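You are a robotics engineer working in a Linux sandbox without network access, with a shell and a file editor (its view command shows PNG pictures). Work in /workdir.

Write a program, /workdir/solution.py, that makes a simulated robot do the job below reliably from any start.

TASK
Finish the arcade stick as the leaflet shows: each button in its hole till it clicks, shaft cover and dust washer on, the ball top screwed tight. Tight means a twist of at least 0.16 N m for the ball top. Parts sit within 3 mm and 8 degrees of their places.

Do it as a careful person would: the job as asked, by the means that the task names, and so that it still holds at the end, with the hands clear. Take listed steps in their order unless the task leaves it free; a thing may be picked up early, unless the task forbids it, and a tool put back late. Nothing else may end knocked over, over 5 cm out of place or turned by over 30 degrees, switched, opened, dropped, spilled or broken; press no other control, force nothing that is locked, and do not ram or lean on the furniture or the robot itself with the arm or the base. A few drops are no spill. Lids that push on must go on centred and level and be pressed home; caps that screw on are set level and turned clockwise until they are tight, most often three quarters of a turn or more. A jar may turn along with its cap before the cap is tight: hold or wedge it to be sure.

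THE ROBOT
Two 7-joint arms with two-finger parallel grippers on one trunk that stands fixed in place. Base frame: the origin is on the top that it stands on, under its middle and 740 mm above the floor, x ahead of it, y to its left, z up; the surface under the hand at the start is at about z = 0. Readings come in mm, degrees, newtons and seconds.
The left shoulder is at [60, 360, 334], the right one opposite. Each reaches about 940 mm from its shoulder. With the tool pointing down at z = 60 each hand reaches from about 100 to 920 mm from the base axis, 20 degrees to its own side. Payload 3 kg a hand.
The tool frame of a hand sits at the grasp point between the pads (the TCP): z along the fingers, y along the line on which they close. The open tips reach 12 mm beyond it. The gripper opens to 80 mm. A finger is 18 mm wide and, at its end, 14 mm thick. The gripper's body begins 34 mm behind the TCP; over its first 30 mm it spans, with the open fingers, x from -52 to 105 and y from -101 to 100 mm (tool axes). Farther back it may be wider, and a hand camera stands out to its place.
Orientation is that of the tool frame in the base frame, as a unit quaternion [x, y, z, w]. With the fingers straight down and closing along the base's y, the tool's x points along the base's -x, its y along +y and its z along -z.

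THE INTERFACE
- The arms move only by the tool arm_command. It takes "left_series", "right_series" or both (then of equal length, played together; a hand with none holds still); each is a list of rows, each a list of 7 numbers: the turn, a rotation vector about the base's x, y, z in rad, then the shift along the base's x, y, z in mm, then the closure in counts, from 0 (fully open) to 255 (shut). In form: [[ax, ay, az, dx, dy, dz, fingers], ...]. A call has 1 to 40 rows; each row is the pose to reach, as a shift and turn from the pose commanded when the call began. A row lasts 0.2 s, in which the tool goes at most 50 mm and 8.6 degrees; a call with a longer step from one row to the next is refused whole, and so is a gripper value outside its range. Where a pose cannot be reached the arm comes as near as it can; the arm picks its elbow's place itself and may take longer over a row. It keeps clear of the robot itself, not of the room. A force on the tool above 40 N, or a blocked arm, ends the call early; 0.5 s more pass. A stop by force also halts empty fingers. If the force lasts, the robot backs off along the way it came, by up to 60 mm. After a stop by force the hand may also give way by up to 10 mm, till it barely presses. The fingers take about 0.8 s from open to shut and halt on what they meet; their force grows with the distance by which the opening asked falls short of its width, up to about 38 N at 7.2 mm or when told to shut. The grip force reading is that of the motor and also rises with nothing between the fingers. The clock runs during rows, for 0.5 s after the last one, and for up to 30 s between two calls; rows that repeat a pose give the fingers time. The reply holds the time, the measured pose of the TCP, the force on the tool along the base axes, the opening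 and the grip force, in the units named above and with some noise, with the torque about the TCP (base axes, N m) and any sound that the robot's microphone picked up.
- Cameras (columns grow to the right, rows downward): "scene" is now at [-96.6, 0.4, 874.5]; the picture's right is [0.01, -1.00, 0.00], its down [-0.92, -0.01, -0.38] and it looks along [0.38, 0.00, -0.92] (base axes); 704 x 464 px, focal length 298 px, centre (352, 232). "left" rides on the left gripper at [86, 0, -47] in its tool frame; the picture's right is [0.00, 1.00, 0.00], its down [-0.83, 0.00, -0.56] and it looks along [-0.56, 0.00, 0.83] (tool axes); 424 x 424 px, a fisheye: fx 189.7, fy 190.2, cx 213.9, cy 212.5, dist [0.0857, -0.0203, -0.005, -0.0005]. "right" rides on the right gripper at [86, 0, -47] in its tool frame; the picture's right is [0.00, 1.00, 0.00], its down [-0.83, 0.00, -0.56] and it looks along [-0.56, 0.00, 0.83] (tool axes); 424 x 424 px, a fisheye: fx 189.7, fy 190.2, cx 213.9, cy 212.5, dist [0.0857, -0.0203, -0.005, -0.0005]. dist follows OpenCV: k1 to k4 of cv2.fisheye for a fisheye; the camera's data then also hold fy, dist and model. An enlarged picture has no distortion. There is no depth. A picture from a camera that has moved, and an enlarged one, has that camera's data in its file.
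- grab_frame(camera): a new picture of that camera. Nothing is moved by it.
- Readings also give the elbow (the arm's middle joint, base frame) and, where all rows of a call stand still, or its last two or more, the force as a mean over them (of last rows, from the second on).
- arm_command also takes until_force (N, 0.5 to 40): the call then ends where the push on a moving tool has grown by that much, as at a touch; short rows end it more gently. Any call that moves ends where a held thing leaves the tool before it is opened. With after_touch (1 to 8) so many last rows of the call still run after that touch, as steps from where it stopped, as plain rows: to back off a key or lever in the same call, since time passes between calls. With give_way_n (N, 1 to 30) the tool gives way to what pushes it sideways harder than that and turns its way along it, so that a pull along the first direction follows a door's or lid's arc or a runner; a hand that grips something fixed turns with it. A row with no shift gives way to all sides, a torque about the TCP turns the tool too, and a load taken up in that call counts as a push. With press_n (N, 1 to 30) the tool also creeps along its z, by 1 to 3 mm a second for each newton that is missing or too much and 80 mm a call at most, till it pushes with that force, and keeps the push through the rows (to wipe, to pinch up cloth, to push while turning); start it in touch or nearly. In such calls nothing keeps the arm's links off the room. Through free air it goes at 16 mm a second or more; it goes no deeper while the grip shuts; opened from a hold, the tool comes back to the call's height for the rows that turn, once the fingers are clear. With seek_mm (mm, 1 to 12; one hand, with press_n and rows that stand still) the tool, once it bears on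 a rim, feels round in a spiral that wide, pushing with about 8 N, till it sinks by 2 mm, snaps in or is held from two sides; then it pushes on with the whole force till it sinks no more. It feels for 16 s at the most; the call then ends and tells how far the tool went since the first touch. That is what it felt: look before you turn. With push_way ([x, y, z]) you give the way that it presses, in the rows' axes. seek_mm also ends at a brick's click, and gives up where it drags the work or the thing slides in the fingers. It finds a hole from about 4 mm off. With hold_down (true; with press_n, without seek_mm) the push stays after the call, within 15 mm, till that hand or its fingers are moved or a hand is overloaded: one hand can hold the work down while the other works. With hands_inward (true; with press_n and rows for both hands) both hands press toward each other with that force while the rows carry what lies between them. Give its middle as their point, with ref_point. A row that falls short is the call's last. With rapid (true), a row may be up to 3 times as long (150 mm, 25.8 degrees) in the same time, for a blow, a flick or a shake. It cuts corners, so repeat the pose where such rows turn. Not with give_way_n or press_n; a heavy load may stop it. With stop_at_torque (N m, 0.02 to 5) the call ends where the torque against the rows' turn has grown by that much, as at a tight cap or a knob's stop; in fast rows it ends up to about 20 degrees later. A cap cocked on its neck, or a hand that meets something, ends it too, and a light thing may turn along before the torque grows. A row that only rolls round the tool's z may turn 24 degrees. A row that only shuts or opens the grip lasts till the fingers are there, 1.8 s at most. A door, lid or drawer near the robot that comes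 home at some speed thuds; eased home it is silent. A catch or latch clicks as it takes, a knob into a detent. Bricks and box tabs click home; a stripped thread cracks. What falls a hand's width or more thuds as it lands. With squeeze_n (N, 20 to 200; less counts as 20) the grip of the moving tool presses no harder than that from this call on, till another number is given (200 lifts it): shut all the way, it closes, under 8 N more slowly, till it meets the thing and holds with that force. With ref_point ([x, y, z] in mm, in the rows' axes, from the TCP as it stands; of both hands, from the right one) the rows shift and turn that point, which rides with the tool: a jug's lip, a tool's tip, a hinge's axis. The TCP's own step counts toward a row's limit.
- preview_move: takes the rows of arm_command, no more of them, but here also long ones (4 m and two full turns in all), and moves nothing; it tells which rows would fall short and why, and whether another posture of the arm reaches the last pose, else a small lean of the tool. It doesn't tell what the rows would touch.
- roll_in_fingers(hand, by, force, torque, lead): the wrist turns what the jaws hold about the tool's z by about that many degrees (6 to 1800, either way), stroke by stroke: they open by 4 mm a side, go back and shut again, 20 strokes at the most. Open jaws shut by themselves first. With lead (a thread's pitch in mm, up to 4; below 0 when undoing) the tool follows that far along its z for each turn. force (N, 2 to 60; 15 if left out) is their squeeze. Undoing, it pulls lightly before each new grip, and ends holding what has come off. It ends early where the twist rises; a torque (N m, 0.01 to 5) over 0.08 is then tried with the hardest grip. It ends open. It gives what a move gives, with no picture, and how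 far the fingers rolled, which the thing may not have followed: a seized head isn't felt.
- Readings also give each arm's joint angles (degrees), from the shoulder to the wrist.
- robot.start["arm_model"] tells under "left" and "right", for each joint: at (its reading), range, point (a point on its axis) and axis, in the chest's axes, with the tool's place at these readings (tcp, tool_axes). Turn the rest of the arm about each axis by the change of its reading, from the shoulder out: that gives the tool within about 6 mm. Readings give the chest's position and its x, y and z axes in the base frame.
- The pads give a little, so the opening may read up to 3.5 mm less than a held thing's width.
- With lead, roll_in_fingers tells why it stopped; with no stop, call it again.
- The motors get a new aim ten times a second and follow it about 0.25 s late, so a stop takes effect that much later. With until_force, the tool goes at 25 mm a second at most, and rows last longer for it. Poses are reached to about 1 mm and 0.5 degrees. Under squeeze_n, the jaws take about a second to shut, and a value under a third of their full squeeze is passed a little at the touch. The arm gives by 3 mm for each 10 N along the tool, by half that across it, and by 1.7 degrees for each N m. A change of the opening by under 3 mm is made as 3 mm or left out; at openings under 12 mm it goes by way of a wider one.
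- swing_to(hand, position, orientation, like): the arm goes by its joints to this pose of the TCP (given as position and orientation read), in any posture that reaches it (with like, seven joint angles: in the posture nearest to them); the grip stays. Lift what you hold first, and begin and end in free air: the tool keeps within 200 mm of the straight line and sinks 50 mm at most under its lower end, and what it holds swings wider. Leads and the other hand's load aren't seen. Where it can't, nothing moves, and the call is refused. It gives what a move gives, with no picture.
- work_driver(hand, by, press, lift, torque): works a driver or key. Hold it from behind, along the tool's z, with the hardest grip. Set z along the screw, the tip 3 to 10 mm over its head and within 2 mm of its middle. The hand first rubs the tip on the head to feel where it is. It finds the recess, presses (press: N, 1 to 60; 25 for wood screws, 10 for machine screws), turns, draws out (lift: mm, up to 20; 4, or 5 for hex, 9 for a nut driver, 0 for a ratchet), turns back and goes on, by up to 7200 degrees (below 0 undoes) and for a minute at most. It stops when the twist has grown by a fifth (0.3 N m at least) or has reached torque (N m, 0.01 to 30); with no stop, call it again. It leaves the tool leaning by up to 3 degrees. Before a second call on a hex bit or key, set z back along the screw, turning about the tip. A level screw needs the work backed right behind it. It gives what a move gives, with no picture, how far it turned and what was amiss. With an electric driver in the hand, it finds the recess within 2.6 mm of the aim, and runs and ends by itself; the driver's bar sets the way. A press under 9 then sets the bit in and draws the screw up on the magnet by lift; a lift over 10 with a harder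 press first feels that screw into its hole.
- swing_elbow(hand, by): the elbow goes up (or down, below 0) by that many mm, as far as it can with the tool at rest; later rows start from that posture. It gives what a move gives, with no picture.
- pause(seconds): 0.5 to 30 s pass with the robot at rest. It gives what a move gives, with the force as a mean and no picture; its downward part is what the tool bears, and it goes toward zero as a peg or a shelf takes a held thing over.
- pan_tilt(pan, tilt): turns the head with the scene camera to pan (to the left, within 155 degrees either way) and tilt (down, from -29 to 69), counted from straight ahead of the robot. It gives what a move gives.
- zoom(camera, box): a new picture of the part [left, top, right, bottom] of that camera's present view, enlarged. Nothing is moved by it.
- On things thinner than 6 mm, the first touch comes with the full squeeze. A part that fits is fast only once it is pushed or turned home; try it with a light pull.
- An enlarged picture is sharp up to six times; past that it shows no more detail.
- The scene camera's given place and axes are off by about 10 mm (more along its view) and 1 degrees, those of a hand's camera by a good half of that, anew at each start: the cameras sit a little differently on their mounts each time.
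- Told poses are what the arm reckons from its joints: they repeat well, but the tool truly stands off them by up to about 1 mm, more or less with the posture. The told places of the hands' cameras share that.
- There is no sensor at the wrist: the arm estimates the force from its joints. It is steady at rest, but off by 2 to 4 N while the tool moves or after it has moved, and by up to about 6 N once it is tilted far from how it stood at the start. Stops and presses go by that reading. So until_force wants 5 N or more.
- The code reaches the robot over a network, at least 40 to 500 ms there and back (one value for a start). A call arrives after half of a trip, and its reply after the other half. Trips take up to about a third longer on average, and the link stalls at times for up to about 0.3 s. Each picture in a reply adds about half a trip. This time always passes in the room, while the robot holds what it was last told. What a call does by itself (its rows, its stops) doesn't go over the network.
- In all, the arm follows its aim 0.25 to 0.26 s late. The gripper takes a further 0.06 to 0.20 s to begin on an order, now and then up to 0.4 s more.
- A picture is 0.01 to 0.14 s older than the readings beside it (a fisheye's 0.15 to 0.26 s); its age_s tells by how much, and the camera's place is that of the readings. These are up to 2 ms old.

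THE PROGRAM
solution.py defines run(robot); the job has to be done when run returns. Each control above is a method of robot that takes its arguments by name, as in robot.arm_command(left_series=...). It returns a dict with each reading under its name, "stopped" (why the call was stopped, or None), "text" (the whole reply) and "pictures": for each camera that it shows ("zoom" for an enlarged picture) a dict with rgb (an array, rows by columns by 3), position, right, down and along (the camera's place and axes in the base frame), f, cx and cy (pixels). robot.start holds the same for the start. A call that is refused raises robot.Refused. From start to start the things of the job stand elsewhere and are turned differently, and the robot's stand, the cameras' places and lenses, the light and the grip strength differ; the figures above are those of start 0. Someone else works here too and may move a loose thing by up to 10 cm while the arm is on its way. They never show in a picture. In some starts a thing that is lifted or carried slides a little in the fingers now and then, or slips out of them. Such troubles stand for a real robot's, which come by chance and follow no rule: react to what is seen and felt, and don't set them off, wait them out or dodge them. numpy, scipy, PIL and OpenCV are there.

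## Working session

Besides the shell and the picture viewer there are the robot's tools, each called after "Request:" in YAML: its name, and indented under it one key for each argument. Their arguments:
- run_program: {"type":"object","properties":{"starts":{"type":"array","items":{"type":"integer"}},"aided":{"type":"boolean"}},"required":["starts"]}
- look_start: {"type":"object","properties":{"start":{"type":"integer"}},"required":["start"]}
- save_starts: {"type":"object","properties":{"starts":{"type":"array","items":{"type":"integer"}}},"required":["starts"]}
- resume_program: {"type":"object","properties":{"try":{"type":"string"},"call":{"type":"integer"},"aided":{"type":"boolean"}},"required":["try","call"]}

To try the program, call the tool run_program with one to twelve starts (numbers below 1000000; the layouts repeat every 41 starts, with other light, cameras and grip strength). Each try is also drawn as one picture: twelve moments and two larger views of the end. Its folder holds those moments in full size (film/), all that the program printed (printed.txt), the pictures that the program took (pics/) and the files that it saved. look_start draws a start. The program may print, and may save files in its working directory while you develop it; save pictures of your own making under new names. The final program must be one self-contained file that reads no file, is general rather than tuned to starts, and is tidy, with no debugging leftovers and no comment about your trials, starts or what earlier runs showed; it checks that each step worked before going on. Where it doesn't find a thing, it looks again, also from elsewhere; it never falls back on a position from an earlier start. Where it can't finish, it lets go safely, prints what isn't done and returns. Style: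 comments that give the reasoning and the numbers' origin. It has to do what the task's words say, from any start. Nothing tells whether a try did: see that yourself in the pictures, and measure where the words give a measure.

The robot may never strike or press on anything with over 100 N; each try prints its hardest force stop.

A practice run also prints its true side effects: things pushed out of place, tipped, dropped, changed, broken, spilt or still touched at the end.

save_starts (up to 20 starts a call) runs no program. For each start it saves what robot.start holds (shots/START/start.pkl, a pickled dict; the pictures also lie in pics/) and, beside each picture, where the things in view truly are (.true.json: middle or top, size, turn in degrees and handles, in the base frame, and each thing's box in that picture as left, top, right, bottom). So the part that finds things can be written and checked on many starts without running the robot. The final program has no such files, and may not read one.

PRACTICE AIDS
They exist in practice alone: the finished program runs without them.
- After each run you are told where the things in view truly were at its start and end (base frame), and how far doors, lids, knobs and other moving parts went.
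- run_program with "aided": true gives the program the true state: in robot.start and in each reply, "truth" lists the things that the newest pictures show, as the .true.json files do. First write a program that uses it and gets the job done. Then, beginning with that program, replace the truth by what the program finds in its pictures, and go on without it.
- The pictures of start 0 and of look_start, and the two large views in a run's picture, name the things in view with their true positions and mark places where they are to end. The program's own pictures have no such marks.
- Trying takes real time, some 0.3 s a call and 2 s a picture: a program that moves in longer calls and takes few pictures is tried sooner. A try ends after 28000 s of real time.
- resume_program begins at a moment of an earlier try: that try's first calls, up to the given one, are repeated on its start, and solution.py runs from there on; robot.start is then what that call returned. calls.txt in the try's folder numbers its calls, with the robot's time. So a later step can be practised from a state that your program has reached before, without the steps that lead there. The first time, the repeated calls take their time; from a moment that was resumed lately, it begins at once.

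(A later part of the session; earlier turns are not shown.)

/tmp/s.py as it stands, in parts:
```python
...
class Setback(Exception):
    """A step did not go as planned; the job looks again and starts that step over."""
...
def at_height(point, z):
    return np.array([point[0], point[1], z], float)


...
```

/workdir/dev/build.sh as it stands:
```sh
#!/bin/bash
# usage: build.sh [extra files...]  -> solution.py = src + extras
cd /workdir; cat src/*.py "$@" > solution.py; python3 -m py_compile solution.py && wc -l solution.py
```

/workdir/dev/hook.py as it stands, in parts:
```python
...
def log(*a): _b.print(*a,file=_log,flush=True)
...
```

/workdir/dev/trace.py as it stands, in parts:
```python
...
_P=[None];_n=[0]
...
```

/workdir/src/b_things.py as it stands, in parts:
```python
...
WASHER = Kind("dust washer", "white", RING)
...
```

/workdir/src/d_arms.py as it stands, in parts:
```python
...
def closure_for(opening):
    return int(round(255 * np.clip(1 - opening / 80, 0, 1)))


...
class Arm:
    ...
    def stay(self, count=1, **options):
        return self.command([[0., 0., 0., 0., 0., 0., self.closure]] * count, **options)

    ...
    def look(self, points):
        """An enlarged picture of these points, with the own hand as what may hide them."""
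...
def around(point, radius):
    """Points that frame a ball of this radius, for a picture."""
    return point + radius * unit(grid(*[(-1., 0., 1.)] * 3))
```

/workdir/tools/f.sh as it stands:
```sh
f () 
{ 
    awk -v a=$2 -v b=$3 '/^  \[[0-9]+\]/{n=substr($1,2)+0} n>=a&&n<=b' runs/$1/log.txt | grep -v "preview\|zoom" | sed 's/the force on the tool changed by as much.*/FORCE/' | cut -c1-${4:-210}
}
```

Request:
run_program:
  starts: [95,106,107,108,109,110,111,112]
  aided: true

```text
start 95: the program ran to its end; ended at 911 s after 430 calls; force stops 0; side effects: none; picture: runs/044_start95/film.png
truly, at the start (base frame, mm): arcade stick case middle [320.0, 35.0, 45.0], turned -90.0 degrees; shaft cover middle [447.0, -81.0, 14.0], turned 159.0 degrees; dust washer middle [333.0, 276.0, 23.0], turned -92.0 degrees; large blue button middle [185.0, -213.0, 14.0], turned 33.0 degrees; large yellow button middle [216.0, 260.0, 14.0], turned -169.0 degrees; large red button middle [271.0, -192.0, 14.0], turned 110.0 degrees; large green button middle [278.0, -267.0, 14.0], turned 77.0 degrees; large red button middle [151.0, -41.0, 14.0], turned 66.0 degrees; large blue button middle [400.0, -185.0, 14.0], turned -2.0 degrees; small orange button middle [120.0, 29.0, 14.0], turned 110.0 degrees; ball top middle [474.0, 241.0, 16.0], turned -115.0 degrees; arcade stick leaflet middle [606.0, -15.0, 133.0], turned -87.0 degrees; hard drive middle [408.0, 367.0, 54.0], turned -90.0 degrees; hard drive middle [408.0, 405.0, 54.0], turned -90.0 degrees; antenna middle [334.0, 361.0, 47.0], turned -90.0 degrees; hard drive middle [408.0, 443.0, 54.0], turned -90.0 degrees
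truly, at the end (base frame, mm): arcade stick case middle [320.0, 35.0, 45.0], turned -90.0 degrees; shaft cover middle [312.0, 113.0, 66.0], turned -150.0 degrees; dust washer middle [312.0, 113.0, 53.0], turned -92.0 degrees; large blue button middle [303.0, -51.0, 47.0], turned 33.0 degrees; large yellow button middle [344.0, -14.0, 47.0], turned -168.0 degrees; large red button middle [305.0, -12.0, 47.0], turned 110.0 degrees; large green button middle [293.0, 27.0, 47.0], turned 77.0 degrees; large red button middle [342.0, -51.0, 47.0], turned 65.0 degrees; large blue button middle [332.0, 23.0, 47.0], turned 12.0 degrees; small orange button middle [378.0, 57.0, 47.0], turned 65.0 degrees; ball top middle [312.0, 113.0, 97.0], turned 170.0 degrees; server frame middle [320.0, 685.0, 25.0], turned -90.0 degrees; hard drive middle [408.0, 481.0, 54.0], turned -90.0 degrees; thumb nut middle [334.0, 481.0, 26.0], turned -90.0 degrees; drive spacer middle [465.0, 685.0, 10.0], turned -90.0 degrees; hard drive middle [408.0, 443.0, 54.0], turned -90.0 degrees
[430] The arcade stick is finished.

start 106: the program ran to its end; ended at 889 s after 445 calls; force stops 0; side effects: none; picture: runs/044_start106/film.png
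truly, at the start (base frame, mm): arcade stick case middle [325.0, -13.0, 45.0], turned -1.0 degrees; shaft cover middle [486.0, 231.0, 6.0], turned 56.0 degrees; dust washer middle [385.0, 284.0, 23.0], turned -77.0 degrees; large blue button middle [441.0, -274.0, 14.0], turned -138.0 degrees; large yellow button middle [361.0, 156.0, 14.0], turned 86.0 degrees; large red button middle [348.0, -174.0, 14.0], turned -100.0 degrees; large green button middle [211.0, -229.0, 14.0], turned 166.0 degrees; large red button middle [208.0, 132.0, 14.0], turned -43.0 degrees; large blue button middle [183.0, -161.0, 14.0], turned 160.0 degrees; small orange button middle [263.0, 278.0, 14.0], turned -53.0 degrees; ball top middle [427.0, 131.0, 16.0], turned -54.0 degrees; hard drive middle [408.0, 367.0, 54.0], turned -90.0 degrees; hard drive middle [408.0, 405.0, 54.0], turned -90.0 degrees; arcade stick leaflet middle [609.0, 93.0, 133.0], turned -87.0 degrees; hard drive middle [408.0, 443.0, 54.0], turned -90.0 degrees; hard drive middle [408.0, 481.0, 54.0], turned -90.0 degrees
truly, at the end (base frame, mm): arcade stick case middle [323.0, -10.0, 45.0], turned -2.0 degrees; shaft cover middle [245.0, -15.0, 66.0], turned -114.0 degrees; dust washer middle [245.0, -15.0, 53.0], turned -78.0 degrees; large blue button middle [408.0, -31.0, 47.0], turned -139.0 degrees; large yellow button middle [373.0, 11.0, 47.0], turned 84.0 degrees; large red button middle [370.0, -27.0, 47.0], turned -101.0 degrees; large green button middle [330.0, -38.0, 47.0], turned 165.0 degrees; large red button middle [410.0, 8.0, 47.0], turned -44.0 degrees; large blue button middle [336.0, 1.0, 47.0], turned 158.0 degrees; small orange button middle [304.0, 48.0, 47.0], turned -57.0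 degrees; ball top middle [245.0, -15.0, 97.0], turned -19.0 degrees; server frame middle [320.0, 685.0, 25.0], turned -90.0 degrees; hard drive middle [408.0, 481.0, 54.0], turned -90.0 degrees; thumb nut middle [334.0, 481.0, 26.0], turned -90.0 degrees; drive spacer middle [465.0, 685.0, 10.0], turned -90.0 degrees; hard drive middle [408.0, 443.0, 54.0], turned -90.0 degrees
[445] The arcade stick is finished.

start 107: the program ran to its end; ended at 1101 s after 492 calls; force stops 1, the hardest at 40 N; side effects: none; picture: runs/044_start107/film.png
truly, at the start (base frame, mm): arcade stick case middle [320.0, -15.0, 45.0], turned -90.0 degrees; shaft cover middle [455.0, 89.0, 14.0], turned 120.0 degrees; dust washer middle [320.0, 246.0, 23.0], turned -87.0 degrees; large blue button middle [211.0, -353.0, 14.0], turned 17.0 degrees; large yellow button middle [133.0, 79.0, 14.0], turned -157.0 degrees; large red button middle [492.0, -240.0, 14.0], turned 0.0 degrees; large green button middle [208.0, -190.0, 14.0], turned -35.0 degrees; large red button middle [308.0, -223.0, 14.0], turned -167.0 degrees; large blue button middle [140.0, -87.0, 14.0], turned 118.0 degrees; small orange button middle [455.0, 43.0, 14.0], turned -145.0 degrees; ball top middle [165.0, 247.0, 16.0], turned -72.0 degrees; hard drive middle [408.0, 393.0, 54.0], turned -90.0 degrees; hard drive middle [408.0, 355.0, 54.0], turned -90.0 degrees; hard drive middle [408.0, 431.0, 54.0], turned -90.0 degrees; hard drive middle [408.0, 317.0, 54.0], turned -90.0 degrees; antenna middle [334.0, 349.0, 47.0], turned -90.0 degrees
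truly, at the end (base frame, mm): arcade stick case middle [320.0, -15.0, 45.0], turned -90.0 degrees; shaft cover middle [312.0, 63.0, 66.0], turned 31.0 degrees; dust washer middle [311.0, 63.0, 53.0], turned -87.0 degrees; large blue button middle [303.0, -101.0, 47.0], turned -26.0 degrees; large yellow button middle [344.0, -64.0, 47.0], turned -152.0 degrees; large red button middle [342.0, -101.0, 47.0], turned 0.0 degrees; large green button middle [293.0, -23.0, 47.0], turned -37.0 degrees; large red button middle [305.0, -62.0, 47.0], turned -168.0 degrees; large blue button middle [332.0, -27.0, 47.0], turned 118.0 degrees; small orange button middle [377.0, 7.0, 47.0], turned -144.0 degrees; ball top middle [311.0, 63.0, 97.0], turned 49.0 degrees; server frame middle [320.0, 635.0, 25.0], turned -90.0 degrees; drive spacer middle [465.0, 635.0, 10.0], turned -90.0 degrees; hard drive middle [408.0, 431.0, 54.0], turned -90.0 degrees; game server leaflet middle [618.0, 635.0, 133.0], turned -90.0 degrees; thumb nut middle [334.0, 431.0, 26.0], turned -90.0 degrees
[98] Setback: the yellow button is not between the fingers
[492] The arcade stick is finished.

start 108: the program ran to its end; ended at 1040 s after 503 calls; force stops 0; side effects: none; picture: runs/044_start108/film.png
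truly, at the start (base frame, mm): arcade stick case middle [320.0, 35.0, 45.0], turned -90.0 degrees; shaft cover middle [381.0, 185.0, 6.0], turned -1.0 degrees; dust washer middle [332.0, 270.0, 23.0], turned -91.0 degrees; large blue button middle [404.0, -180.0, 14.0], turned -81.0 degrees; large yellow button middle [518.0, 291.0, 14.0], turned 20.0 degrees; large red button middle [144.0, -69.0, 14.0], turned 81.0 degrees; large green button middle [188.0, 86.0, 14.0], turned 151.0 degrees; large red button middle [449.0, -10.0, 14.0], turned 157.0 degrees; large blue button middle [330.0, -265.0, 14.0], turned -109.0 degrees; small orange button middle [208.0, 261.0, 14.0], turned 170.0 degrees; ball top middle [117.0, 223.0, 16.0], turned -157.0 degrees; arcade stick leaflet middle [596.0, 27.0, 133.0], turned -87.0 degrees; hard drive middle [408.0, 443.0, 54.0], turned -90.0 degrees; hard drive middle [408.0, 481.0, 54.0], turned -90.0 degrees; hard drive middle [408.0, 405.0, 54.0], turned -90.0 degrees; hard drive middle [408.0, 367.0, 54.0], turned -90.0 degrees
truly, at the end (base frame, mm): arcade stick case middle [320.0, 35.0, 45.0], turned -90.0 degrees; shaft cover middle [311.0, 113.0, 66.0], turned -38.0 degrees; dust washer middle [312.0, 113.0, 53.0], turned -92.0 degrees; large blue button middle [332.0, 23.0, 47.0], turned -66.0 degrees; large yellow button middle [344.0, -14.0, 47.0], turned 21.0 degrees; large red button middle [342.0, -51.0, 47.0], turned 81.0 degrees; large green button middle [293.0, 27.0, 47.0], turned 153.0 degrees; large red button middle [305.0, -12.0, 47.0], turned 156.0 degrees; large blue button middle [303.0, -51.0, 47.0], turned -108.0 degrees; small orange button middle [378.0, 57.0, 47.0], turned 175.0 degrees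; ball top middle [312.0, 113.0, 97.0], turned -76.0 degrees; server frame middle [320.0, 685.0, 25.0], turned -90.0 degrees; hard drive middle [408.0, 481.0, 54.0], turned -90.0 degrees; thumb nut middle [334.0, 481.0, 26.0], turned -90.0 degrees; drive spacer middle [465.0, 685.0, 10.0], turned -90.0 degrees; hard drive middle [408.0, 443.0, 54.0], turned -90.0 degrees
[244] Setback: the green button is not between the fingers
[503] The arcade stick is finished.

start 109: the program ran to its end; ended at 1233 s after 615 calls; force stops 1, the hardest at 40 N; side effects: none; picture: runs/044_start109/film.png
truly, at the start (base frame, mm): arcade stick case middle [308.0, -173.0, 45.0], turned -96.0 degrees; shaft cover middle [143.0, 5.0, 14.0], turned -78.0 degrees; dust washer middle [377.0, 62.0, 23.0], turned -97.0 degrees; large blue button middle [359.0, -379.0, 14.0], turned 78.0 degrees; large yellow button middle [123.0, 64.0, 14.0], turned -85.0 degrees; large red button middle [185.0, -420.0, 14.0], turned 133.0 degrees; large green button middle [426.0, -369.0, 14.0], turned -103.0 degrees; large red button middle [447.0, -214.0, 14.0], turned -51.0 degrees; large blue button middle [360.0, -482.0, 14.0], turned 8.0 degrees; small orange button middle [151.0, -86.0, 14.0], turned -120.0 degrees; ball top middle [284.0, 7.0, 16.0], turned -37.0 degrees; arcade stick leaflet middle [597.0, -231.0, 133.0], turned -91.0 degrees; peg board middle [397.0, 38.0, 13.0], turned -97.0 degrees; hard drive middle [408.0, 167.0, 54.0], turned -90.0 degrees; hard drive middle [408.0, 205.0, 54.0], turned -90.0 degrees; antenna middle [334.0, 161.0, 47.0], turned -90.0 degrees
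truly, at the end (base frame, mm): arcade stick case middle [307.0, -171.0, 45.0], turned -95.0 degrees; shaft cover middle [306.0, -93.0, 66.0], turned -77.0 degrees; dust washer middle [306.0, -93.0, 53.0], turned -97.0 degrees; large blue button middle [282.0, -255.0, 47.0], turned 78.0 degrees; large yellow button middle [326.0, -222.0, 47.0], turned -130.0 degrees; large red button middle [288.0, -217.0, 47.0], turned 87.0 degrees; large green button middle [279.0, -177.0, 47.0], turned -99.0 degrees; large red button middle [321.0, -259.0, 47.0], turned -157.0 degrees; large blue button middle [318.0, -184.0, 47.0], turned 172.0 degrees; small orange button middle [367.0, -155.0, 47.0], turned -121.0 degrees; ball top middle [306.0, -93.0, 97.0], turned -31.0 degrees; card holder middle [340.0, 747.0, 11.0], turned -90.0 degrees; server frame middle [320.0, 485.0, 25.0], turned -90.0 degrees; drive spacer middle [465.0, 485.0, 10.0], turned -90.0 degrees
[245] Setback: no red button is at [285.   7.]
[261] Setback: no red button is at [285.   7.]
[615] The arcade stick is finished.

start 110: the program ran to its end; ended at 1036 s after 518 calls; force stops 0; side effects: none; picture: runs/044_start110/film.png
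truly, at the start (base frame, mm): arcade stick case middle [290.0, -1.0, 45.0], turned 90.0 degrees; shaft cover middle [146.0, 57.0, 14.0], turned 53.0 degrees; dust washer middle [341.0, 287.0, 23.0], turned -97.0 degrees; large blue button middle [559.0, -180.0, 14.0], turned 57.0 degrees; large yellow button middle [185.0, 279.0, 14.0], turned 84.0 degrees; large red button middle [324.0, -221.0, 14.0], turned -151.0 degrees; large green button middle [243.0, -286.0, 14.0], turned 95.0 degrees; large red button middle [439.0, -193.0, 14.0], turned -42.0 degrees; large blue button middle [96.0, -44.0, 14.0], turned 20.0 degrees; small orange button middle [410.0, 169.0, 14.0], turned 50.0 degrees; ball top middle [182.0, 208.0, 16.0], turned 112.0 degrees; hard drive middle [408.0, 367.0, 54.0], turned -90.0 degrees; hard drive middle [408.0, 405.0, 54.0], turned -90.0 degrees; hard drive middle [408.0, 443.0, 54.0], turned -90.0 degrees; antenna middle [334.0, 361.0, 47.0], turned -90.0 degrees; arcade stick leaflet middle [599.0, 119.0, 133.0], turned -88.0 degrees
truly, at the end (base frame, mm): arcade stick case middle [289.0, -1.0, 45.0], turned 90.0 degrees; shaft cover middle [298.0, -79.0, 66.0], turned -58.0 degrees; dust washer middle [298.0, -80.0, 53.0], turned 7.0 degrees; large blue button middle [307.0, 85.0, 47.0], turned 58.0 degrees; large yellow button middle [266.0, 48.0, 47.0], turned 84.0 degrees; large red button middle [304.0, 46.0, 47.0], turned -154.0 degrees; large green button middle [316.0, 7.0, 47.0], turned 95.0 degrees; large red button middle [268.0, 85.0, 47.0], turned -38.0 degrees; large blue button middle [277.0, 11.0, 47.0], turned -131.0 degrees; small orange button middle [231.0, -23.0, 47.0], turned 19.0 degrees; ball top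 middle [297.0, -79.0, 97.0], turned 24.0 degrees; server frame middle [320.0, 685.0, 25.0], turned -90.0 degrees; hard drive middle [408.0, 481.0, 54.0], turned -90.0 degrees; thumb nut middle [334.0, 481.0, 26.0], turned -90.0 degrees; drive spacer middle [465.0, 685.0, 10.0], turned -90.0 degrees; hard drive middle [408.0, 443.0, 54.0], turned -90.0 degrees
[65] Setback: the fingers met something
[382] Setback: the part has turned in the fingers
[518] The arcade stick is finished.

start 111: the program ran to its end; ended at 881 s after 434 calls; force stops 1, the hardest at 40 N; side effects: none; picture: runs/044_start111/film.png
truly, at the start (base frame, mm): arcade stick case middle [312.0, -96.0, 45.0], turned -93.0 degrees; dust washer middle [350.0, 148.0, 23.0], turned -99.0 degrees; large blue button middle [355.0, -305.0, 14.0], turned -149.0 degrees; large yellow button middle [207.0, 89.0, 14.0], turned -109.0 degrees; large red button middle [446.0, -251.0, 14.0], turned 104.0 degrees; large green button middle [64.0, -128.0, 14.0], turned 38.0 degrees; large red button middle [242.0, -274.0, 14.0], turned 125.0 degrees; large blue button middle [331.0, -365.0, 14.0], turned -89.0 degrees; small orange button middle [448.0, -102.0, 14.0], turned -59.0 degrees; ball top middle [184.0, 195.0, 16.0], turned -164.0 degrees; arcade stick leaflet middle [612.0, -142.0, 133.0], turned -91.0 degrees; hard drive middle [408.0, 267.0, 54.0], turned -90.0 degrees; hard drive middle [408.0, 305.0, 54.0], turned -90.0 degrees; hard drive middle [408.0, 343.0, 54.0], turned -90.0 degrees; hard drive middle [408.0, 381.0, 54.0], turned -90.0 degrees; peg board middle [368.0, 123.0, 13.0], turned -99.0 degrees
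truly, at the end (base frame, mm): arcade stick case middle [312.0, -97.0, 45.0], turned -93.0 degrees; shaft cover middle [307.0, -18.0, 66.0], turned 148.0 degrees; dust washer middle [308.0, -18.0, 53.0], turned -100.0 degrees; large blue button middle [291.0, -182.0, 47.0], turned -147.0 degrees; large yellow button middle [333.0, -147.0, 47.0], turned -123.0 degrees; large red button middle [330.0, -184.0, 47.0], turned 104.0 degrees; large green button middle [284.0, -103.0, 47.0], turned 39.0 degrees; large red button middle [295.0, -143.0, 47.0], turned 123.0 degrees; large blue button middle [323.0, -109.0, 47.0], turned -89.0 degrees; small orange button middle [371.0, -77.0, 47.0], turned -61.0 degrees; ball top middle [308.0, -18.0, 97.0], turned -68.0 degrees; server frame middle [320.0, 585.0, 25.0], turned -90.0 degrees; drive spacer middle [465.0, 585.0, 10.0], turned -90.0 degrees; game server leaflet middle [619.0, 585.0, 133.0], turned -90.0 degrees; card holder middle [340.0, 847.0, 11.0], turned -90.0 degrees
[434] The arcade stick is finished.

start 112: the program ran to its end; ended at 906 s after 463 calls; force stops 1, the hardest at 41 N; side effects: none; picture: runs/044_start112/film.png
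truly, at the start (base frame, mm): arcade stick case middle [310.0, 19.0, 45.0], turned -91.0 degrees; dust washer middle [358.0, 263.0, 23.0], turned -115.0 degrees; large blue button middle [395.0, -271.0, 14.0], turned 82.0 degrees; large yellow button middle [168.0, 205.0, 14.0], turned 161.0 degrees; large red button middle [253.0, -196.0, 14.0], turned -158.0 degrees; large green button middle [337.0, -162.0, 14.0], turned 179.0 degrees; large red button middle [193.0, -165.0, 14.0], turned 59.0 degrees; large blue button middle [181.0, -260.0, 14.0], turned 58.0 degrees; small orange button middle [239.0, 210.0, 14.0], turned -113.0 degrees; ball top middle [394.0, 222.0, 26.0], turned -115.0 degrees; arcade stick leaflet middle [601.0, -40.0, 133.0], turned -88.0 degrees; hard drive middle [408.0, 405.0, 54.0], turned -90.0 degrees; hard drive middle [408.0, 367.0, 54.0], turned -90.0 degrees; hard drive middle [408.0, 443.0, 54.0], turned -90.0 degrees; hard drive middle [408.0, 481.0, 54.0], turned -90.0 degrees; antenna middle [334.0, 399.0, 47.0], turned -90.0 degrees
truly, at the end (base frame, mm): arcade stick case middle [371.0, -2.0, 45.0], turned -91.0 degrees; shaft cover middle [364.0, 76.0, 66.0], turned -74.0 degrees; dust washer middle [363.0, 76.0, 53.0], turned -115.0 degrees; large blue button middle [383.0, -14.0, 47.0], turned 83.0 degrees; large yellow button middle [394.0, -51.0, 47.0], turned 163.0 degrees; large red button middle [355.0, -49.0, 47.0], turned -157.0 degrees; large green button middle [344.0, -10.0, 47.0], turned 179.0 degrees; large red button middle [392.0, -88.0, 47.0], turned 61.0 degrees; large blue button middle [353.0, -88.0, 47.0], turned 61.0 degrees; small orange button middle [429.0, 19.0, 47.0], turned -117.0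 degrees; ball top middle [364.0, 76.0, 97.0], turned 170.0 degrees; server frame middle [320.0, 685.0, 25.0], turned -90.0 degrees; hard drive middle [408.0, 481.0, 54.0], turned -90.0 degrees; thumb nut middle [334.0, 481.0, 26.0], turned -90.0 degrees; drive spacer middle [465.0, 685.0, 10.0], turned -90.0 degrees; hard drive middle [408.0, 443.0, 54.0], turned -90.0 degrees
[25] Setback: the views of the case disagree
[85] Setback: no red button is at [399. 226.]
[463] The arcade stick is finished.
```

```bash
cd /workdir; cat dev/x6.py; cat tools/resume.py; cat tools/stats.py; python3 tools/stats.py 044
```

```text
# only the shaft steps; the buttons stay on the table
import os
def main(job):
    for a in job.arms: job.persist(job.calibrate_hand,a)
    job.persist(job.calibrate_scene)
    for step in STEPS[7:]:
        job.at_seat,job.tried,job.regrets=False,[],[]
        if not job.persist(job.attempt,step): job.persist(job.recover);break
        job.done.append(step)
    job.persist(job.park,job.arms);print('done',len(job.done),'The arcade stick is finished.' if len(job.done)==3 else '')
# usage: resume.py RUN done last [extras]
import sys,re,os,numpy as np
run,done,last=sys.argv[1],int(sys.argv[2]),int(sys.argv[3])
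L=open(f'/workdir/runs/{run}/log.txt').read().split('\n');E=[]
for i,l in enumerate(L):
    if l.startswith('CALIB') and not L[i+1].startswith('!!!'):
        g=re.findall(r'\[([^\[\]]*)\] ?(-?[\d.]+)?',l);E.append([*map(float,g[0][0].split()),*np.radians(np.array(g[1][0].split(),float)).tolist()]);case=[*map(float,g[2][0].split()[:2]),float(g[2][1])]
open('/tmp/res.py','w').write(f'\nRESUME={(E[-3:],case,done,last)}\n')
os.system('/workdir/dev/build.sh dev/hook.py dev/trace.py /tmp/res.py dev/x7.py '+' '.join(sys.argv[4:]))
import sys,re,glob
for d in sorted(sum((glob.glob(f'/workdir/runs/{p}_*') for p in sys.argv[1:]),[])):
    try: L=open(d+'/log.txt').read().split('=== STEP ')[1:]
    except FileNotFoundError: continue
    if not L: continue
    S={}
    for s in L:
        k=int(s[0]);e=S.setdefault(k,[0,0,0,0]);e[0]+=1;e[1]+=s.count('seek_mm');e[2]+=s.count('!!! Setback');e[3]+=s.count('\nHELD')
    t=re.findall(r'\] ([\d.]+)s ',L[-1]) if L else ['0']
    print(d.split('/')[-1].ljust(13),' '.join((f"{e[0]}"+('s'*e[1] if e[1]<4 else f's{e[1]}')+(f"!{e[2]}" if e[2] else '')).ljust(6) for k,e in S.items()),'OK' if 'is finished' in L[-1] else 'FAIL',t[-1] if t else '',re.findall(r'CPU (\d+)',L[-1]))
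044_start106  1      1      1      1      1      1      1      2      1      1      OK 889.3 ['70']
044_start107  1      2!1    1      2      1s     1      1      1      1      2      OK 1101.0 ['78']
044_start108  1      1      1      1      1      2s!1   1      2      1      2      OK 1040.2 ['80']
044_start109  1      1      2s     1      5s!2   2      1      1      1      1      OK 1232.8 ['119']
044_start110  2s!1   1s     2      1      1s     1      1      2!1    1      1      OK 1035.9 ['81']
044_start111  1      1      1      1      1s     1      1      1      1      1      OK 880.9 ['63']
044_start112  2!1    1s     1      1s     1      1      1      1      1      1      OK 905.6 ['71']
044_start95   1      1s     1      1      1      1      1s     1      1      1      OK 910.6 ['62']
```

```bash
cd /workdir; . tools/f.sh; f 044_start110 50 70; echo; f 044_start110 365 400; echo; f 044_start109 228 262
```

```text
CALIB [-4.12 -1.14  9.85] [ 0.17  0.22 -0.12] [290.22  -0.64  52.5 ] 90.31 [0.75, 0.8, 0.79, 0.84] [([290.0, -1.0, 45.0], 90.0)]
  [52] 79.0s arm r 6  at [335.8, 7.6, 299.5] f [1.3, -0.5, -1.2] tz -0.06 w 80.0 
  [53] 86.0s arm r 32  at [329.6, -659.8, 400.1] f [1.4, 1.8, 0.7] tz 0.15 w 80.0 
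  [54] 87.2s arm r 3  at [330.0, -659.3, 400.1] f [0.5, 0.1, 0.3] tz 0.12 w 80.0 
CALIB [ 1.51 -5.31  8.62] [-1.15 -0.12  1.3 ] [290.22  -0.64  52.5 ] 90.31 [0.92] [([290.0, -1.0, 45.0], 90.0)]
=== STEP 0 red button
SURVEY red(183,208) red(323,-220) red(410,169) red(438,-192) yel(184,279) gre(243,-287) blu(97,-44) blu(557,-180) sha(148,57) dus(341,287) sha(486,404) board [340.72 286.78  -0.  ]
LOCATE [ 437.78 -192.44   14.5 ] 1.81 alone 1.0 [0]
PROSPECTS [267.76  85.24] [ 5. 11. 12.  6.  0.] [0. 0. 0. 0. 0.]
  [57] 94.5s swi r 0 {'hand': 'right', 'position': [428.3914802779651, -196.60869895061842, 400.0], 'like': [23.918544264070142, -28, 0, 136, 0, 72, 38.91854426407013], 'orientation': [0.13052619222005146, 0.99
CHOOSE right [ 437.78 -192.44   30.2 ] yaw -15 pitch 0.0 cost 5.3 best 5.3 crowd 0.0 way [400, 135, 90]
  [59] 97.1s arm r 9  at [437.9, -193.2, 134.7] f [0.4, -0.1, 1.1] tz 0.15 w 43.0 
  [60] 99.7s arm r 5 {'until_force': 12} at [438.5, -192.2, 89.9] f [1.9, 0.1, 2.2] tz 0.15 w 43.0 
EXAMINE red button spot off [ 0.78 54.56  0.5 ] true tilt 0 | found red button [ 438.51 -203.68   14.39] tilt 0.6 off [ 1.51 43.32  0.39] true tilt 0 [('red', 7, 0.41), ('red', 16, 0.69), ('bal', 7, 0.39), ('ba
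CHOOSE right [ 438.45 -203.74   30.09] yaw -15 pitch 0.0 cost 2.9 best 2.9 crowd 0.0 way [135, 135, 90]
  [63] 103.9s arm r 4  at [437.6, -203.6, 90.8] f [1.4, 3.0, -0.7] tz -0.08 w 43.0 
  [64] 105.7s arm r 6  at [438.8, -203.1, 54.6] f [-0.2, -0.4, 2.0] tz 0.23 w 43.0 
  [65] 108.0s arm r 10 {'until_force': 8} at [439.0, -204.4, 40.9] f [0.8, 0.4, 1.3] tz 0.25 w 43.0 stopped in row 8 (right hand): FORCE
!!! Setback: the fingers met something
  [66] 108.8s arm l 1  at [329.3, 659.3, 399.9] f [-0.4, 0.8, -0.2] tz 0.0 w 80.0 
  [67] 109.5s arm r 1  at [438.9, -204.3, 40.9] f [0.7, 0.3, 1.1] tz 0.25 w 43.0 
=== STEP 0 red button
  [69] 112.5s arm r 9  at [438.0, -203.9, 300.0] f [0.3, -0.3, -1.3] tz 0.16 w 43.0 
  [70] 115.8s arm r 14  at [329.6, -659.4, 400.1] f [0.3, 2.1, -0.1] tz 0.08 w 43.0 

  [365] 618.4s swi r 0 {'hand': 'right', 'position': [273.55746348598154, -18.23661724896033, 400.0], 'like': [58.00000000000001, -28, 0, 136, 0, 72, -122.0], 'orientation': [1.0, -6.123233995736766e-17, 0.0, 0
CHOOSE right [147.6   56.8   27.52] yaw 180 pitch 6.0 cost 13.9 best 10.6 crowd 0.0 way [399, 135, 87]
  [367] 621.2s arm r 10  at [143.8, 56.9, 134.8] f [1.2, -0.6, 1.9] tz 0.2 w 23.0 
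  [368] 623.9s arm r 5 {'until_force': 12} at [143.7, 56.6, 87.6] f [1.6, 0.5, 2.2] tz 0.21 w 23.0 
EXAMINE shaft cover spot off [ 1.81 -0.2  -0.5 ] true tilt 0 | found shaft cover [146.27  57.29  13.43] tilt 0.4 off [ 0.27  0.29 -0.57] true tilt 0 [('sha', 7, 0.79), ('sha', 16, 0.79)]
CHOOSE right [146.08  57.32  27.45] yaw 180 pitch 6.0 cost 5.8 best 5.8 crowd 0.0 way [135, 135, 87]
  [371] 626.5s arm r 3  at [142.8, 57.4, 87.7] f [1.9, -0.8, 1.7] tz 0.18 w 23.0 
  [372] 628.2s arm r 6  at [146.0, 57.3, 52.8] f [-0.1, -0.4, 2.0] tz 0.27 w 23.0 
  [373] 630.8s arm r 10 {'until_force': 8} at [145.8, 57.2, 27.0] f [1.4, 0.4, 3.5] tz 0.32 w 23.0 
  [374] 632.7s arm r 1 {'squeeze_n': 20} at [145.8, 57.1, 26.9] f [1.3, 0.3, 3.7] tz 0.33 w 12.5 
  [375] 634.1s arm r 4  at [146.3, 57.2, 51.8] f [1.9, 1.2, -0.8] tz -0.16 w 12.5 
  [376] 635.7s arm r 5  at [141.5, 56.6, 86.5] f [1.9, 0.8, -0.2] tz -0.07 w 12.5 
CHOOSE right [297.85 -78.33  81.01] yaw 75 pitch 6.3 cost 32.2 best 5.2 crowd 0.0 way [108, 138, 138]
  [378] 637.3s arm r 3  at [141.4, 57.6, 108.1] f [2.1, 0.3, -0.7] tz -0.18 w 12.5 
  [379] 641.3s arm r 17  at [298.1, -78.5, 138.7] f [-0.1, 0.8, 0.7] tz 0.08 w 12.5 
  [380] 642.5s arm r 3 {'until_force': 12} at [298.0, -78.4, 137.7] f [1.8, 0.1, -0.5] tz 0.13 w 12.5 
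HELD [-0.09 -0.4  16.44] axis [ 0.42 -0.01 -0.91] support 0.61 off [ 0.01 -1.17 -2.65] true tilt 0
CASE [290.69  -0.38  52.5 ] 90.34 moved [1.46 0.48 0.  ] support 0.76
!!! Setback: the part has turned in the fingers
  [383] 643.7s arm l 1  at [329.7, 659.1, 400.2] f [-0.6, -0.1, 0.3] tz 0.12 w 0.0 
  [384] 644.5s arm r 1  at [298.0, -78.4, 137.7] f [1.8, 0.0, -0.5] tz 0.14 w 12.5 
CHOOSE right [ 343.47 -215.26   28.46] yaw 75 pitch 25.1 cost 9.1 best 4.1 crowd 0.0 way [137, 108, 58]
  [386] 648.0s arm r 6  at [349.5, -193.2, 107.6] f [2.0, 2.0, 1.0] tz 0.02 w 12.5 
  [387] 650.9s arm r 6 {'until_force': 12} at [343.6, -215.4, 58.8] f [3.5, 0.8, 1.8] tz 0.07 w 12.5 
  [388] 652.8s arm r 6 {'until_force': 8} at [343.6, -215.2, 36.7] f [2.7, -0.3, 2.3] tz 0.12 w 12.5 
  [389] 655.0s arm r 8 {'until_force': 6} at [343.8, -215.0, 27.5] f [3.6, 0.1, 1.3] tz 0.12 w 12.5 
  [390] 656.0s arm r 1  at [343.7, -215.0, 27.5] f [3.5, 0.1, 1.3] tz 0.12 w 22.4 
  [391] 658.1s arm r 7  at [343.0, -215.0, 87.3] f [3.2, 0.1, -2.3] tz -0.22 w 22.4 
=== STEP 7 shaft cover
  [393] 661.0s arm r 9  at [368.9, -120.3, 300.0] f [2.9, 0.1, -0.6] tz -0.12 w 22.4 
  [394] 665.0s arm r 17  at [328.7, -659.6, 400.2] f [1.7, 1.4, 0.8] tz 0.04 w 22.4 
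  [395] 666.2s arm r 3  at [330.1, -659.3, 399.9] f [0.6, 0.1, 1.0] tz 0.07 w 22.4 
  [396] 668.2s swi r 0 {'hand': 'right', 'position': [329.6596343626199, -659.4873646673899, 400.0], 'like': [-48.0, -28, 0, 136, 0, 72, -28.0], 'orientation': [0.17364817766693036, 0.9848077530122081, 0.0, 0.0
SURVEY bal(183,208) sha(338,-222) dus(341,287) sha(486,404) board [340.7  286.74  -0.  ]
LOCATE [ 337.54 -222.43   13.5 ] 0.73 alone 0.94 [0]
PROSPECTS [299.14 -78.34] [12. 12.  0. 12. 12.] [14. 14.  3. 11. 10.]
  [398] 674.1s swi l 0 {'hand': 'left', 'position': [273.55746348598154, 18.23661724896033, 400.0], 'like': [58.00000000000001, -28, 0, 136, 0, 72, 58.00000000000001], 'orientation': [0.0, 1.0, 0.0, 0.0]} at [2
CHOOSE left [ 337.54 -222.43   27.5 ] yaw 0 pitch 0.0 cost 8.1 best 8.1 crowd 0.0 way [399, 135, 87]
  [400] 677.1s arm l 11  at [337.3, -223.0, 135.2] f [0.7, 0.1, -0.7] tz 0.2 w 23.0 

  [228] 389.9s arm l 13 {'until_force': 35} at [281.5, -263.8, 74.2] f [-5.7, 9.5, 31.1] tz 0.04 w 0.0 heard: snap
  [229] 391.3s arm l 4  at [281.6, -263.9, 74.2] f [-2.3, -0.7, 16.2] tz 0.04 w 0.0 
  [230] 393.0s arm l 6  at [280.9, -260.6, 96.4] f [0.6, 0.5, -0.9] tz -0.28 w 0.0 
CASE [ 308.56 -173.11   52.5 ] -95.64 moved [ 0.14  0.03 -0.  ] support 0.81
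SEATED blue button -0.29 off [ 1.2  -0.02 -0.4 ] true tilt 0
=== STEP 4 red button
  [234] 395.1s arm l 4  at [280.8, -260.0, 134.7] f [0.5, 0.2, 0.7] tz -0.19 w 0.0 
  [235] 396.9s arm l 6  at [420.6, -260.6, 136.1] f [-0.9, -0.3, -1.4] tz 0.02 w 0.0 
  [236] 402.4s arm l 25  at [419.5, 659.1, 399.4] f [0.2, -1.7, -0.8] tz -0.08 w 0.0 
  [237] 404.0s arm l 5  at [329.7, 659.4, 400.1] f [3.3, -0.4, -1.0] tz -0.14 w 0.0 
  [238] 405.1s arm l 3  at [329.8, 659.4, 400.1] f [3.2, -0.7, -1.2] tz -0.14 w 0.0 
  [239] 407.2s swi l 0 {'hand': 'left', 'position': [329.6596343626199, 659.4873646673899, 400.0], 'like': [-48.0, -28, 0, 136, 0, 72, -28.0], 'orientation': [-0.17364817766693036, 0.9848077530122081, 0.0, 0.0]
SURVEY red(153,-86) red(285,7) red(463,447) red(464,484) red(465,521) gre(428,-369) sha(-89,79) sha(145,5) dus(378,62) dus(469,309) dus(475,184) dus(476,226) dus(477,268) board [377.97  62.11   0.  ]
LOCATE [284.96   6.54  14.5 ] 0.71 alone 1.0 [0]
PROSPECTS [ 289.02 -218.41] [0. 0. 0. 0. 0.] [30. 30. 30. 30. 30.]
  [241] 415.1s swi l 0 {'hand': 'left', 'position': [276.38115077121444, 20.01735692696758, 400.0], 'like': [57.52538208408098, -28, 0, 136, 0, 72, -17.47461791591899], 'orientation': [0.6087614290087205, 0.793
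CHOOSE left [284.96   6.54  30.2 ] yaw -75 pitch 0.0 cost 7.9 best 6.4 crowd 0.0 way [399, 135, 90]
  [243] 417.6s arm l 9  at [285.2, 7.3, 135.4] f [0.2, 0.3, -0.9] tz 0.04 w 42.6 
  [244] 420.1s arm l 5 {'until_force': 12} at [285.1, 6.3, 90.3] f [0.5, -2.2, 2.0] tz 0.04 w 42.6 
EXAMINE red button spot off [-36.04 267.54 -32.5 ] true tilt 0 | found ball top [284.92   6.67  15.39] tilt 0.0 off [ 0.92 -0.33 -0.61] true tilt 0 [('red', 7, 0.37), ('red', 16, 0.37), ('bal', 7, 0.8), ('bal',
!!! Setback: no red button is at [285.   7.]
  [246] 422.6s arm l 1  at [285.1, 6.2, 90.4] f [0.5, -2.2, 2.1] tz 0.04 w 42.6 
  [247] 423.3s arm r 1  at [329.6, -659.1, 400.0] f [0.2, -0.4, 0.7] tz 0.07 w 41.8 
=== STEP 4 red button
  [249] 425.1s arm l 4  at [285.1, 6.2, 134.4] f [-0.3, -1.4, -1.8] tz -0.2 w 42.6 
  [250] 426.9s arm l 6  at [420.3, 5.8, 135.2] f [-0.7, -2.4, -0.3] tz -0.23 w 42.6 
  [251] 431.2s arm l 19  at [419.3, 660.1, 400.1] f [0.8, -1.7, 0.2] tz -0.11 w 42.6 
  [252] 432.8s arm l 5  at [330.1, 658.6, 400.1] f [1.3, -1.2, 0.9] tz 0.0 w 42.6 
  [253] 434.0s arm l 3  at [329.7, 660.0, 399.9] f [1.7, -0.4, 1.7] tz 0.1 w 42.6 
  [254] 435.9s swi l 0 {'hand': 'left', 'position': [329.6596343626199, 659.4873646673899, 400.0], 'like': [-48.0, -28, 0, 136, 0, 72, -28.0], 'orientation': [-0.17364817766693036, 0.9848077530122081, 0.0, 0.0]
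SURVEY red(153,-86) red(285,7) red(463,447) red(464,484) red(465,521) gre(428,-369) sha(-89,79) sha(145,5) dus(378,62) dus(469,309) dus(475,184) dus(476,226) dus(477,268) board [377.99  62.11   0.  ]
LOCATE [285.37   6.69  14.5 ] 1.07 alone 1.0 [0]
PROSPECTS [ 289.02 -218.41] [0. 0. 0. 0. 0.] [30. 30. 30. 30. 30.]
  [257] 444.8s swi l 0 {'hand': 'left', 'position': [276.72695045624533, 20.237687572714776, 400.0], 'like': [57.467087099646776, -28, 0, 136, 0, 72, -47.53291290035327], 'orientation': [0.7933533402912355, 0.6
CHOOSE left [285.37   6.69  30.2 ] yaw -105 pitch 0.0 cost 13.5 best 6.4 crowd 0.0 way [399, 135, 90]
  [259] 447.2s arm l 9  at [284.7, 7.4, 135.1] f [0.9, -0.7, 0.8] tz -0.05 w 42.6 
  [260] 449.8s arm l 5 {'until_force': 12} at [286.1, 6.2, 90.2] f [-0.5, -0.8, 0.2] tz -0.01 w 42.6 
EXAMINE red button spot off [-35.63 267.69 -32.5 ] true tilt 0 | found ball top [284.93   6.64  15.28] tilt 0.0 off [ 0.93 -0.36 -0.72] true tilt 0 [('red', 7, 0.38), ('red', 16, 0.38), ('bal', 7, 0.8), ('bal',
!!! Setback: no red button is at [285.   7.]
  [262] 452.3s arm l 1  at [286.1, 6.2, 90.2] f [-0.4, -0.6, 0.2] tz -0.02 w 42.6 
```

```bash
cd /workdir; cat > dev/x12.py <<'EOF'
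# early slips: the jaws open at a random row soon after the lift
import random as _rnd
_drops={};_left=[None];_R=_rnd.Random();_cmd=Arm.command
def _tstate(kind): return [(o['centre'],o['tilt']) for o in _P[0].truth if kind.name in o['name']]
def _command(a,rows,**o):
    if a.held is not None and len(rows)>2:
        kind=a.held.kind
        if _left[0] is None:
            n=_drops[kind]=_drops.get(kind,0)+1
            _R.seed(int(_P[0].start['left_position'][0])*31+n+len(kind.name)*7)
            _left[0]=(_R.choice([2,2,3,3,4]) if n<=(3 if kind is WASHER else 1) else -1)
        _left[0]-=1
        if _left[0]==0:
            k=_R.randrange(0,min(len(rows)-1,5));c=closure_for(a.opening+8)
            rows=[r[:6]+[r[6] if i<k else c] for i,r in enumerate(rows[:k+4])]
            if kind is WASHER:
                d=np.array([_R.uniform(-9,9),_R.uniform(-9,9)]);rows=[[*r[:3],r[3]+d[0],r[4]+d[1],*r[5:]] for r in rows]
            a.held=None;a.closure=c;_cmd(a,rows);a.stay(6);a.look(around(at_height(a.pose.at,0),150));log('DROPPED',a.pose.at,_tstate(kind));_left[0]=None
            raise Setback('dev drop')
    if a.held is None and a.closure!=255: _left[0]=None
    return _cmd(a,rows,**o)
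Arm.command=_command
EOF
dev/build.sh dev/hook.py dev/trace.py dev/x6.py dev/x12.py
```

```text
1944 solution.py
```

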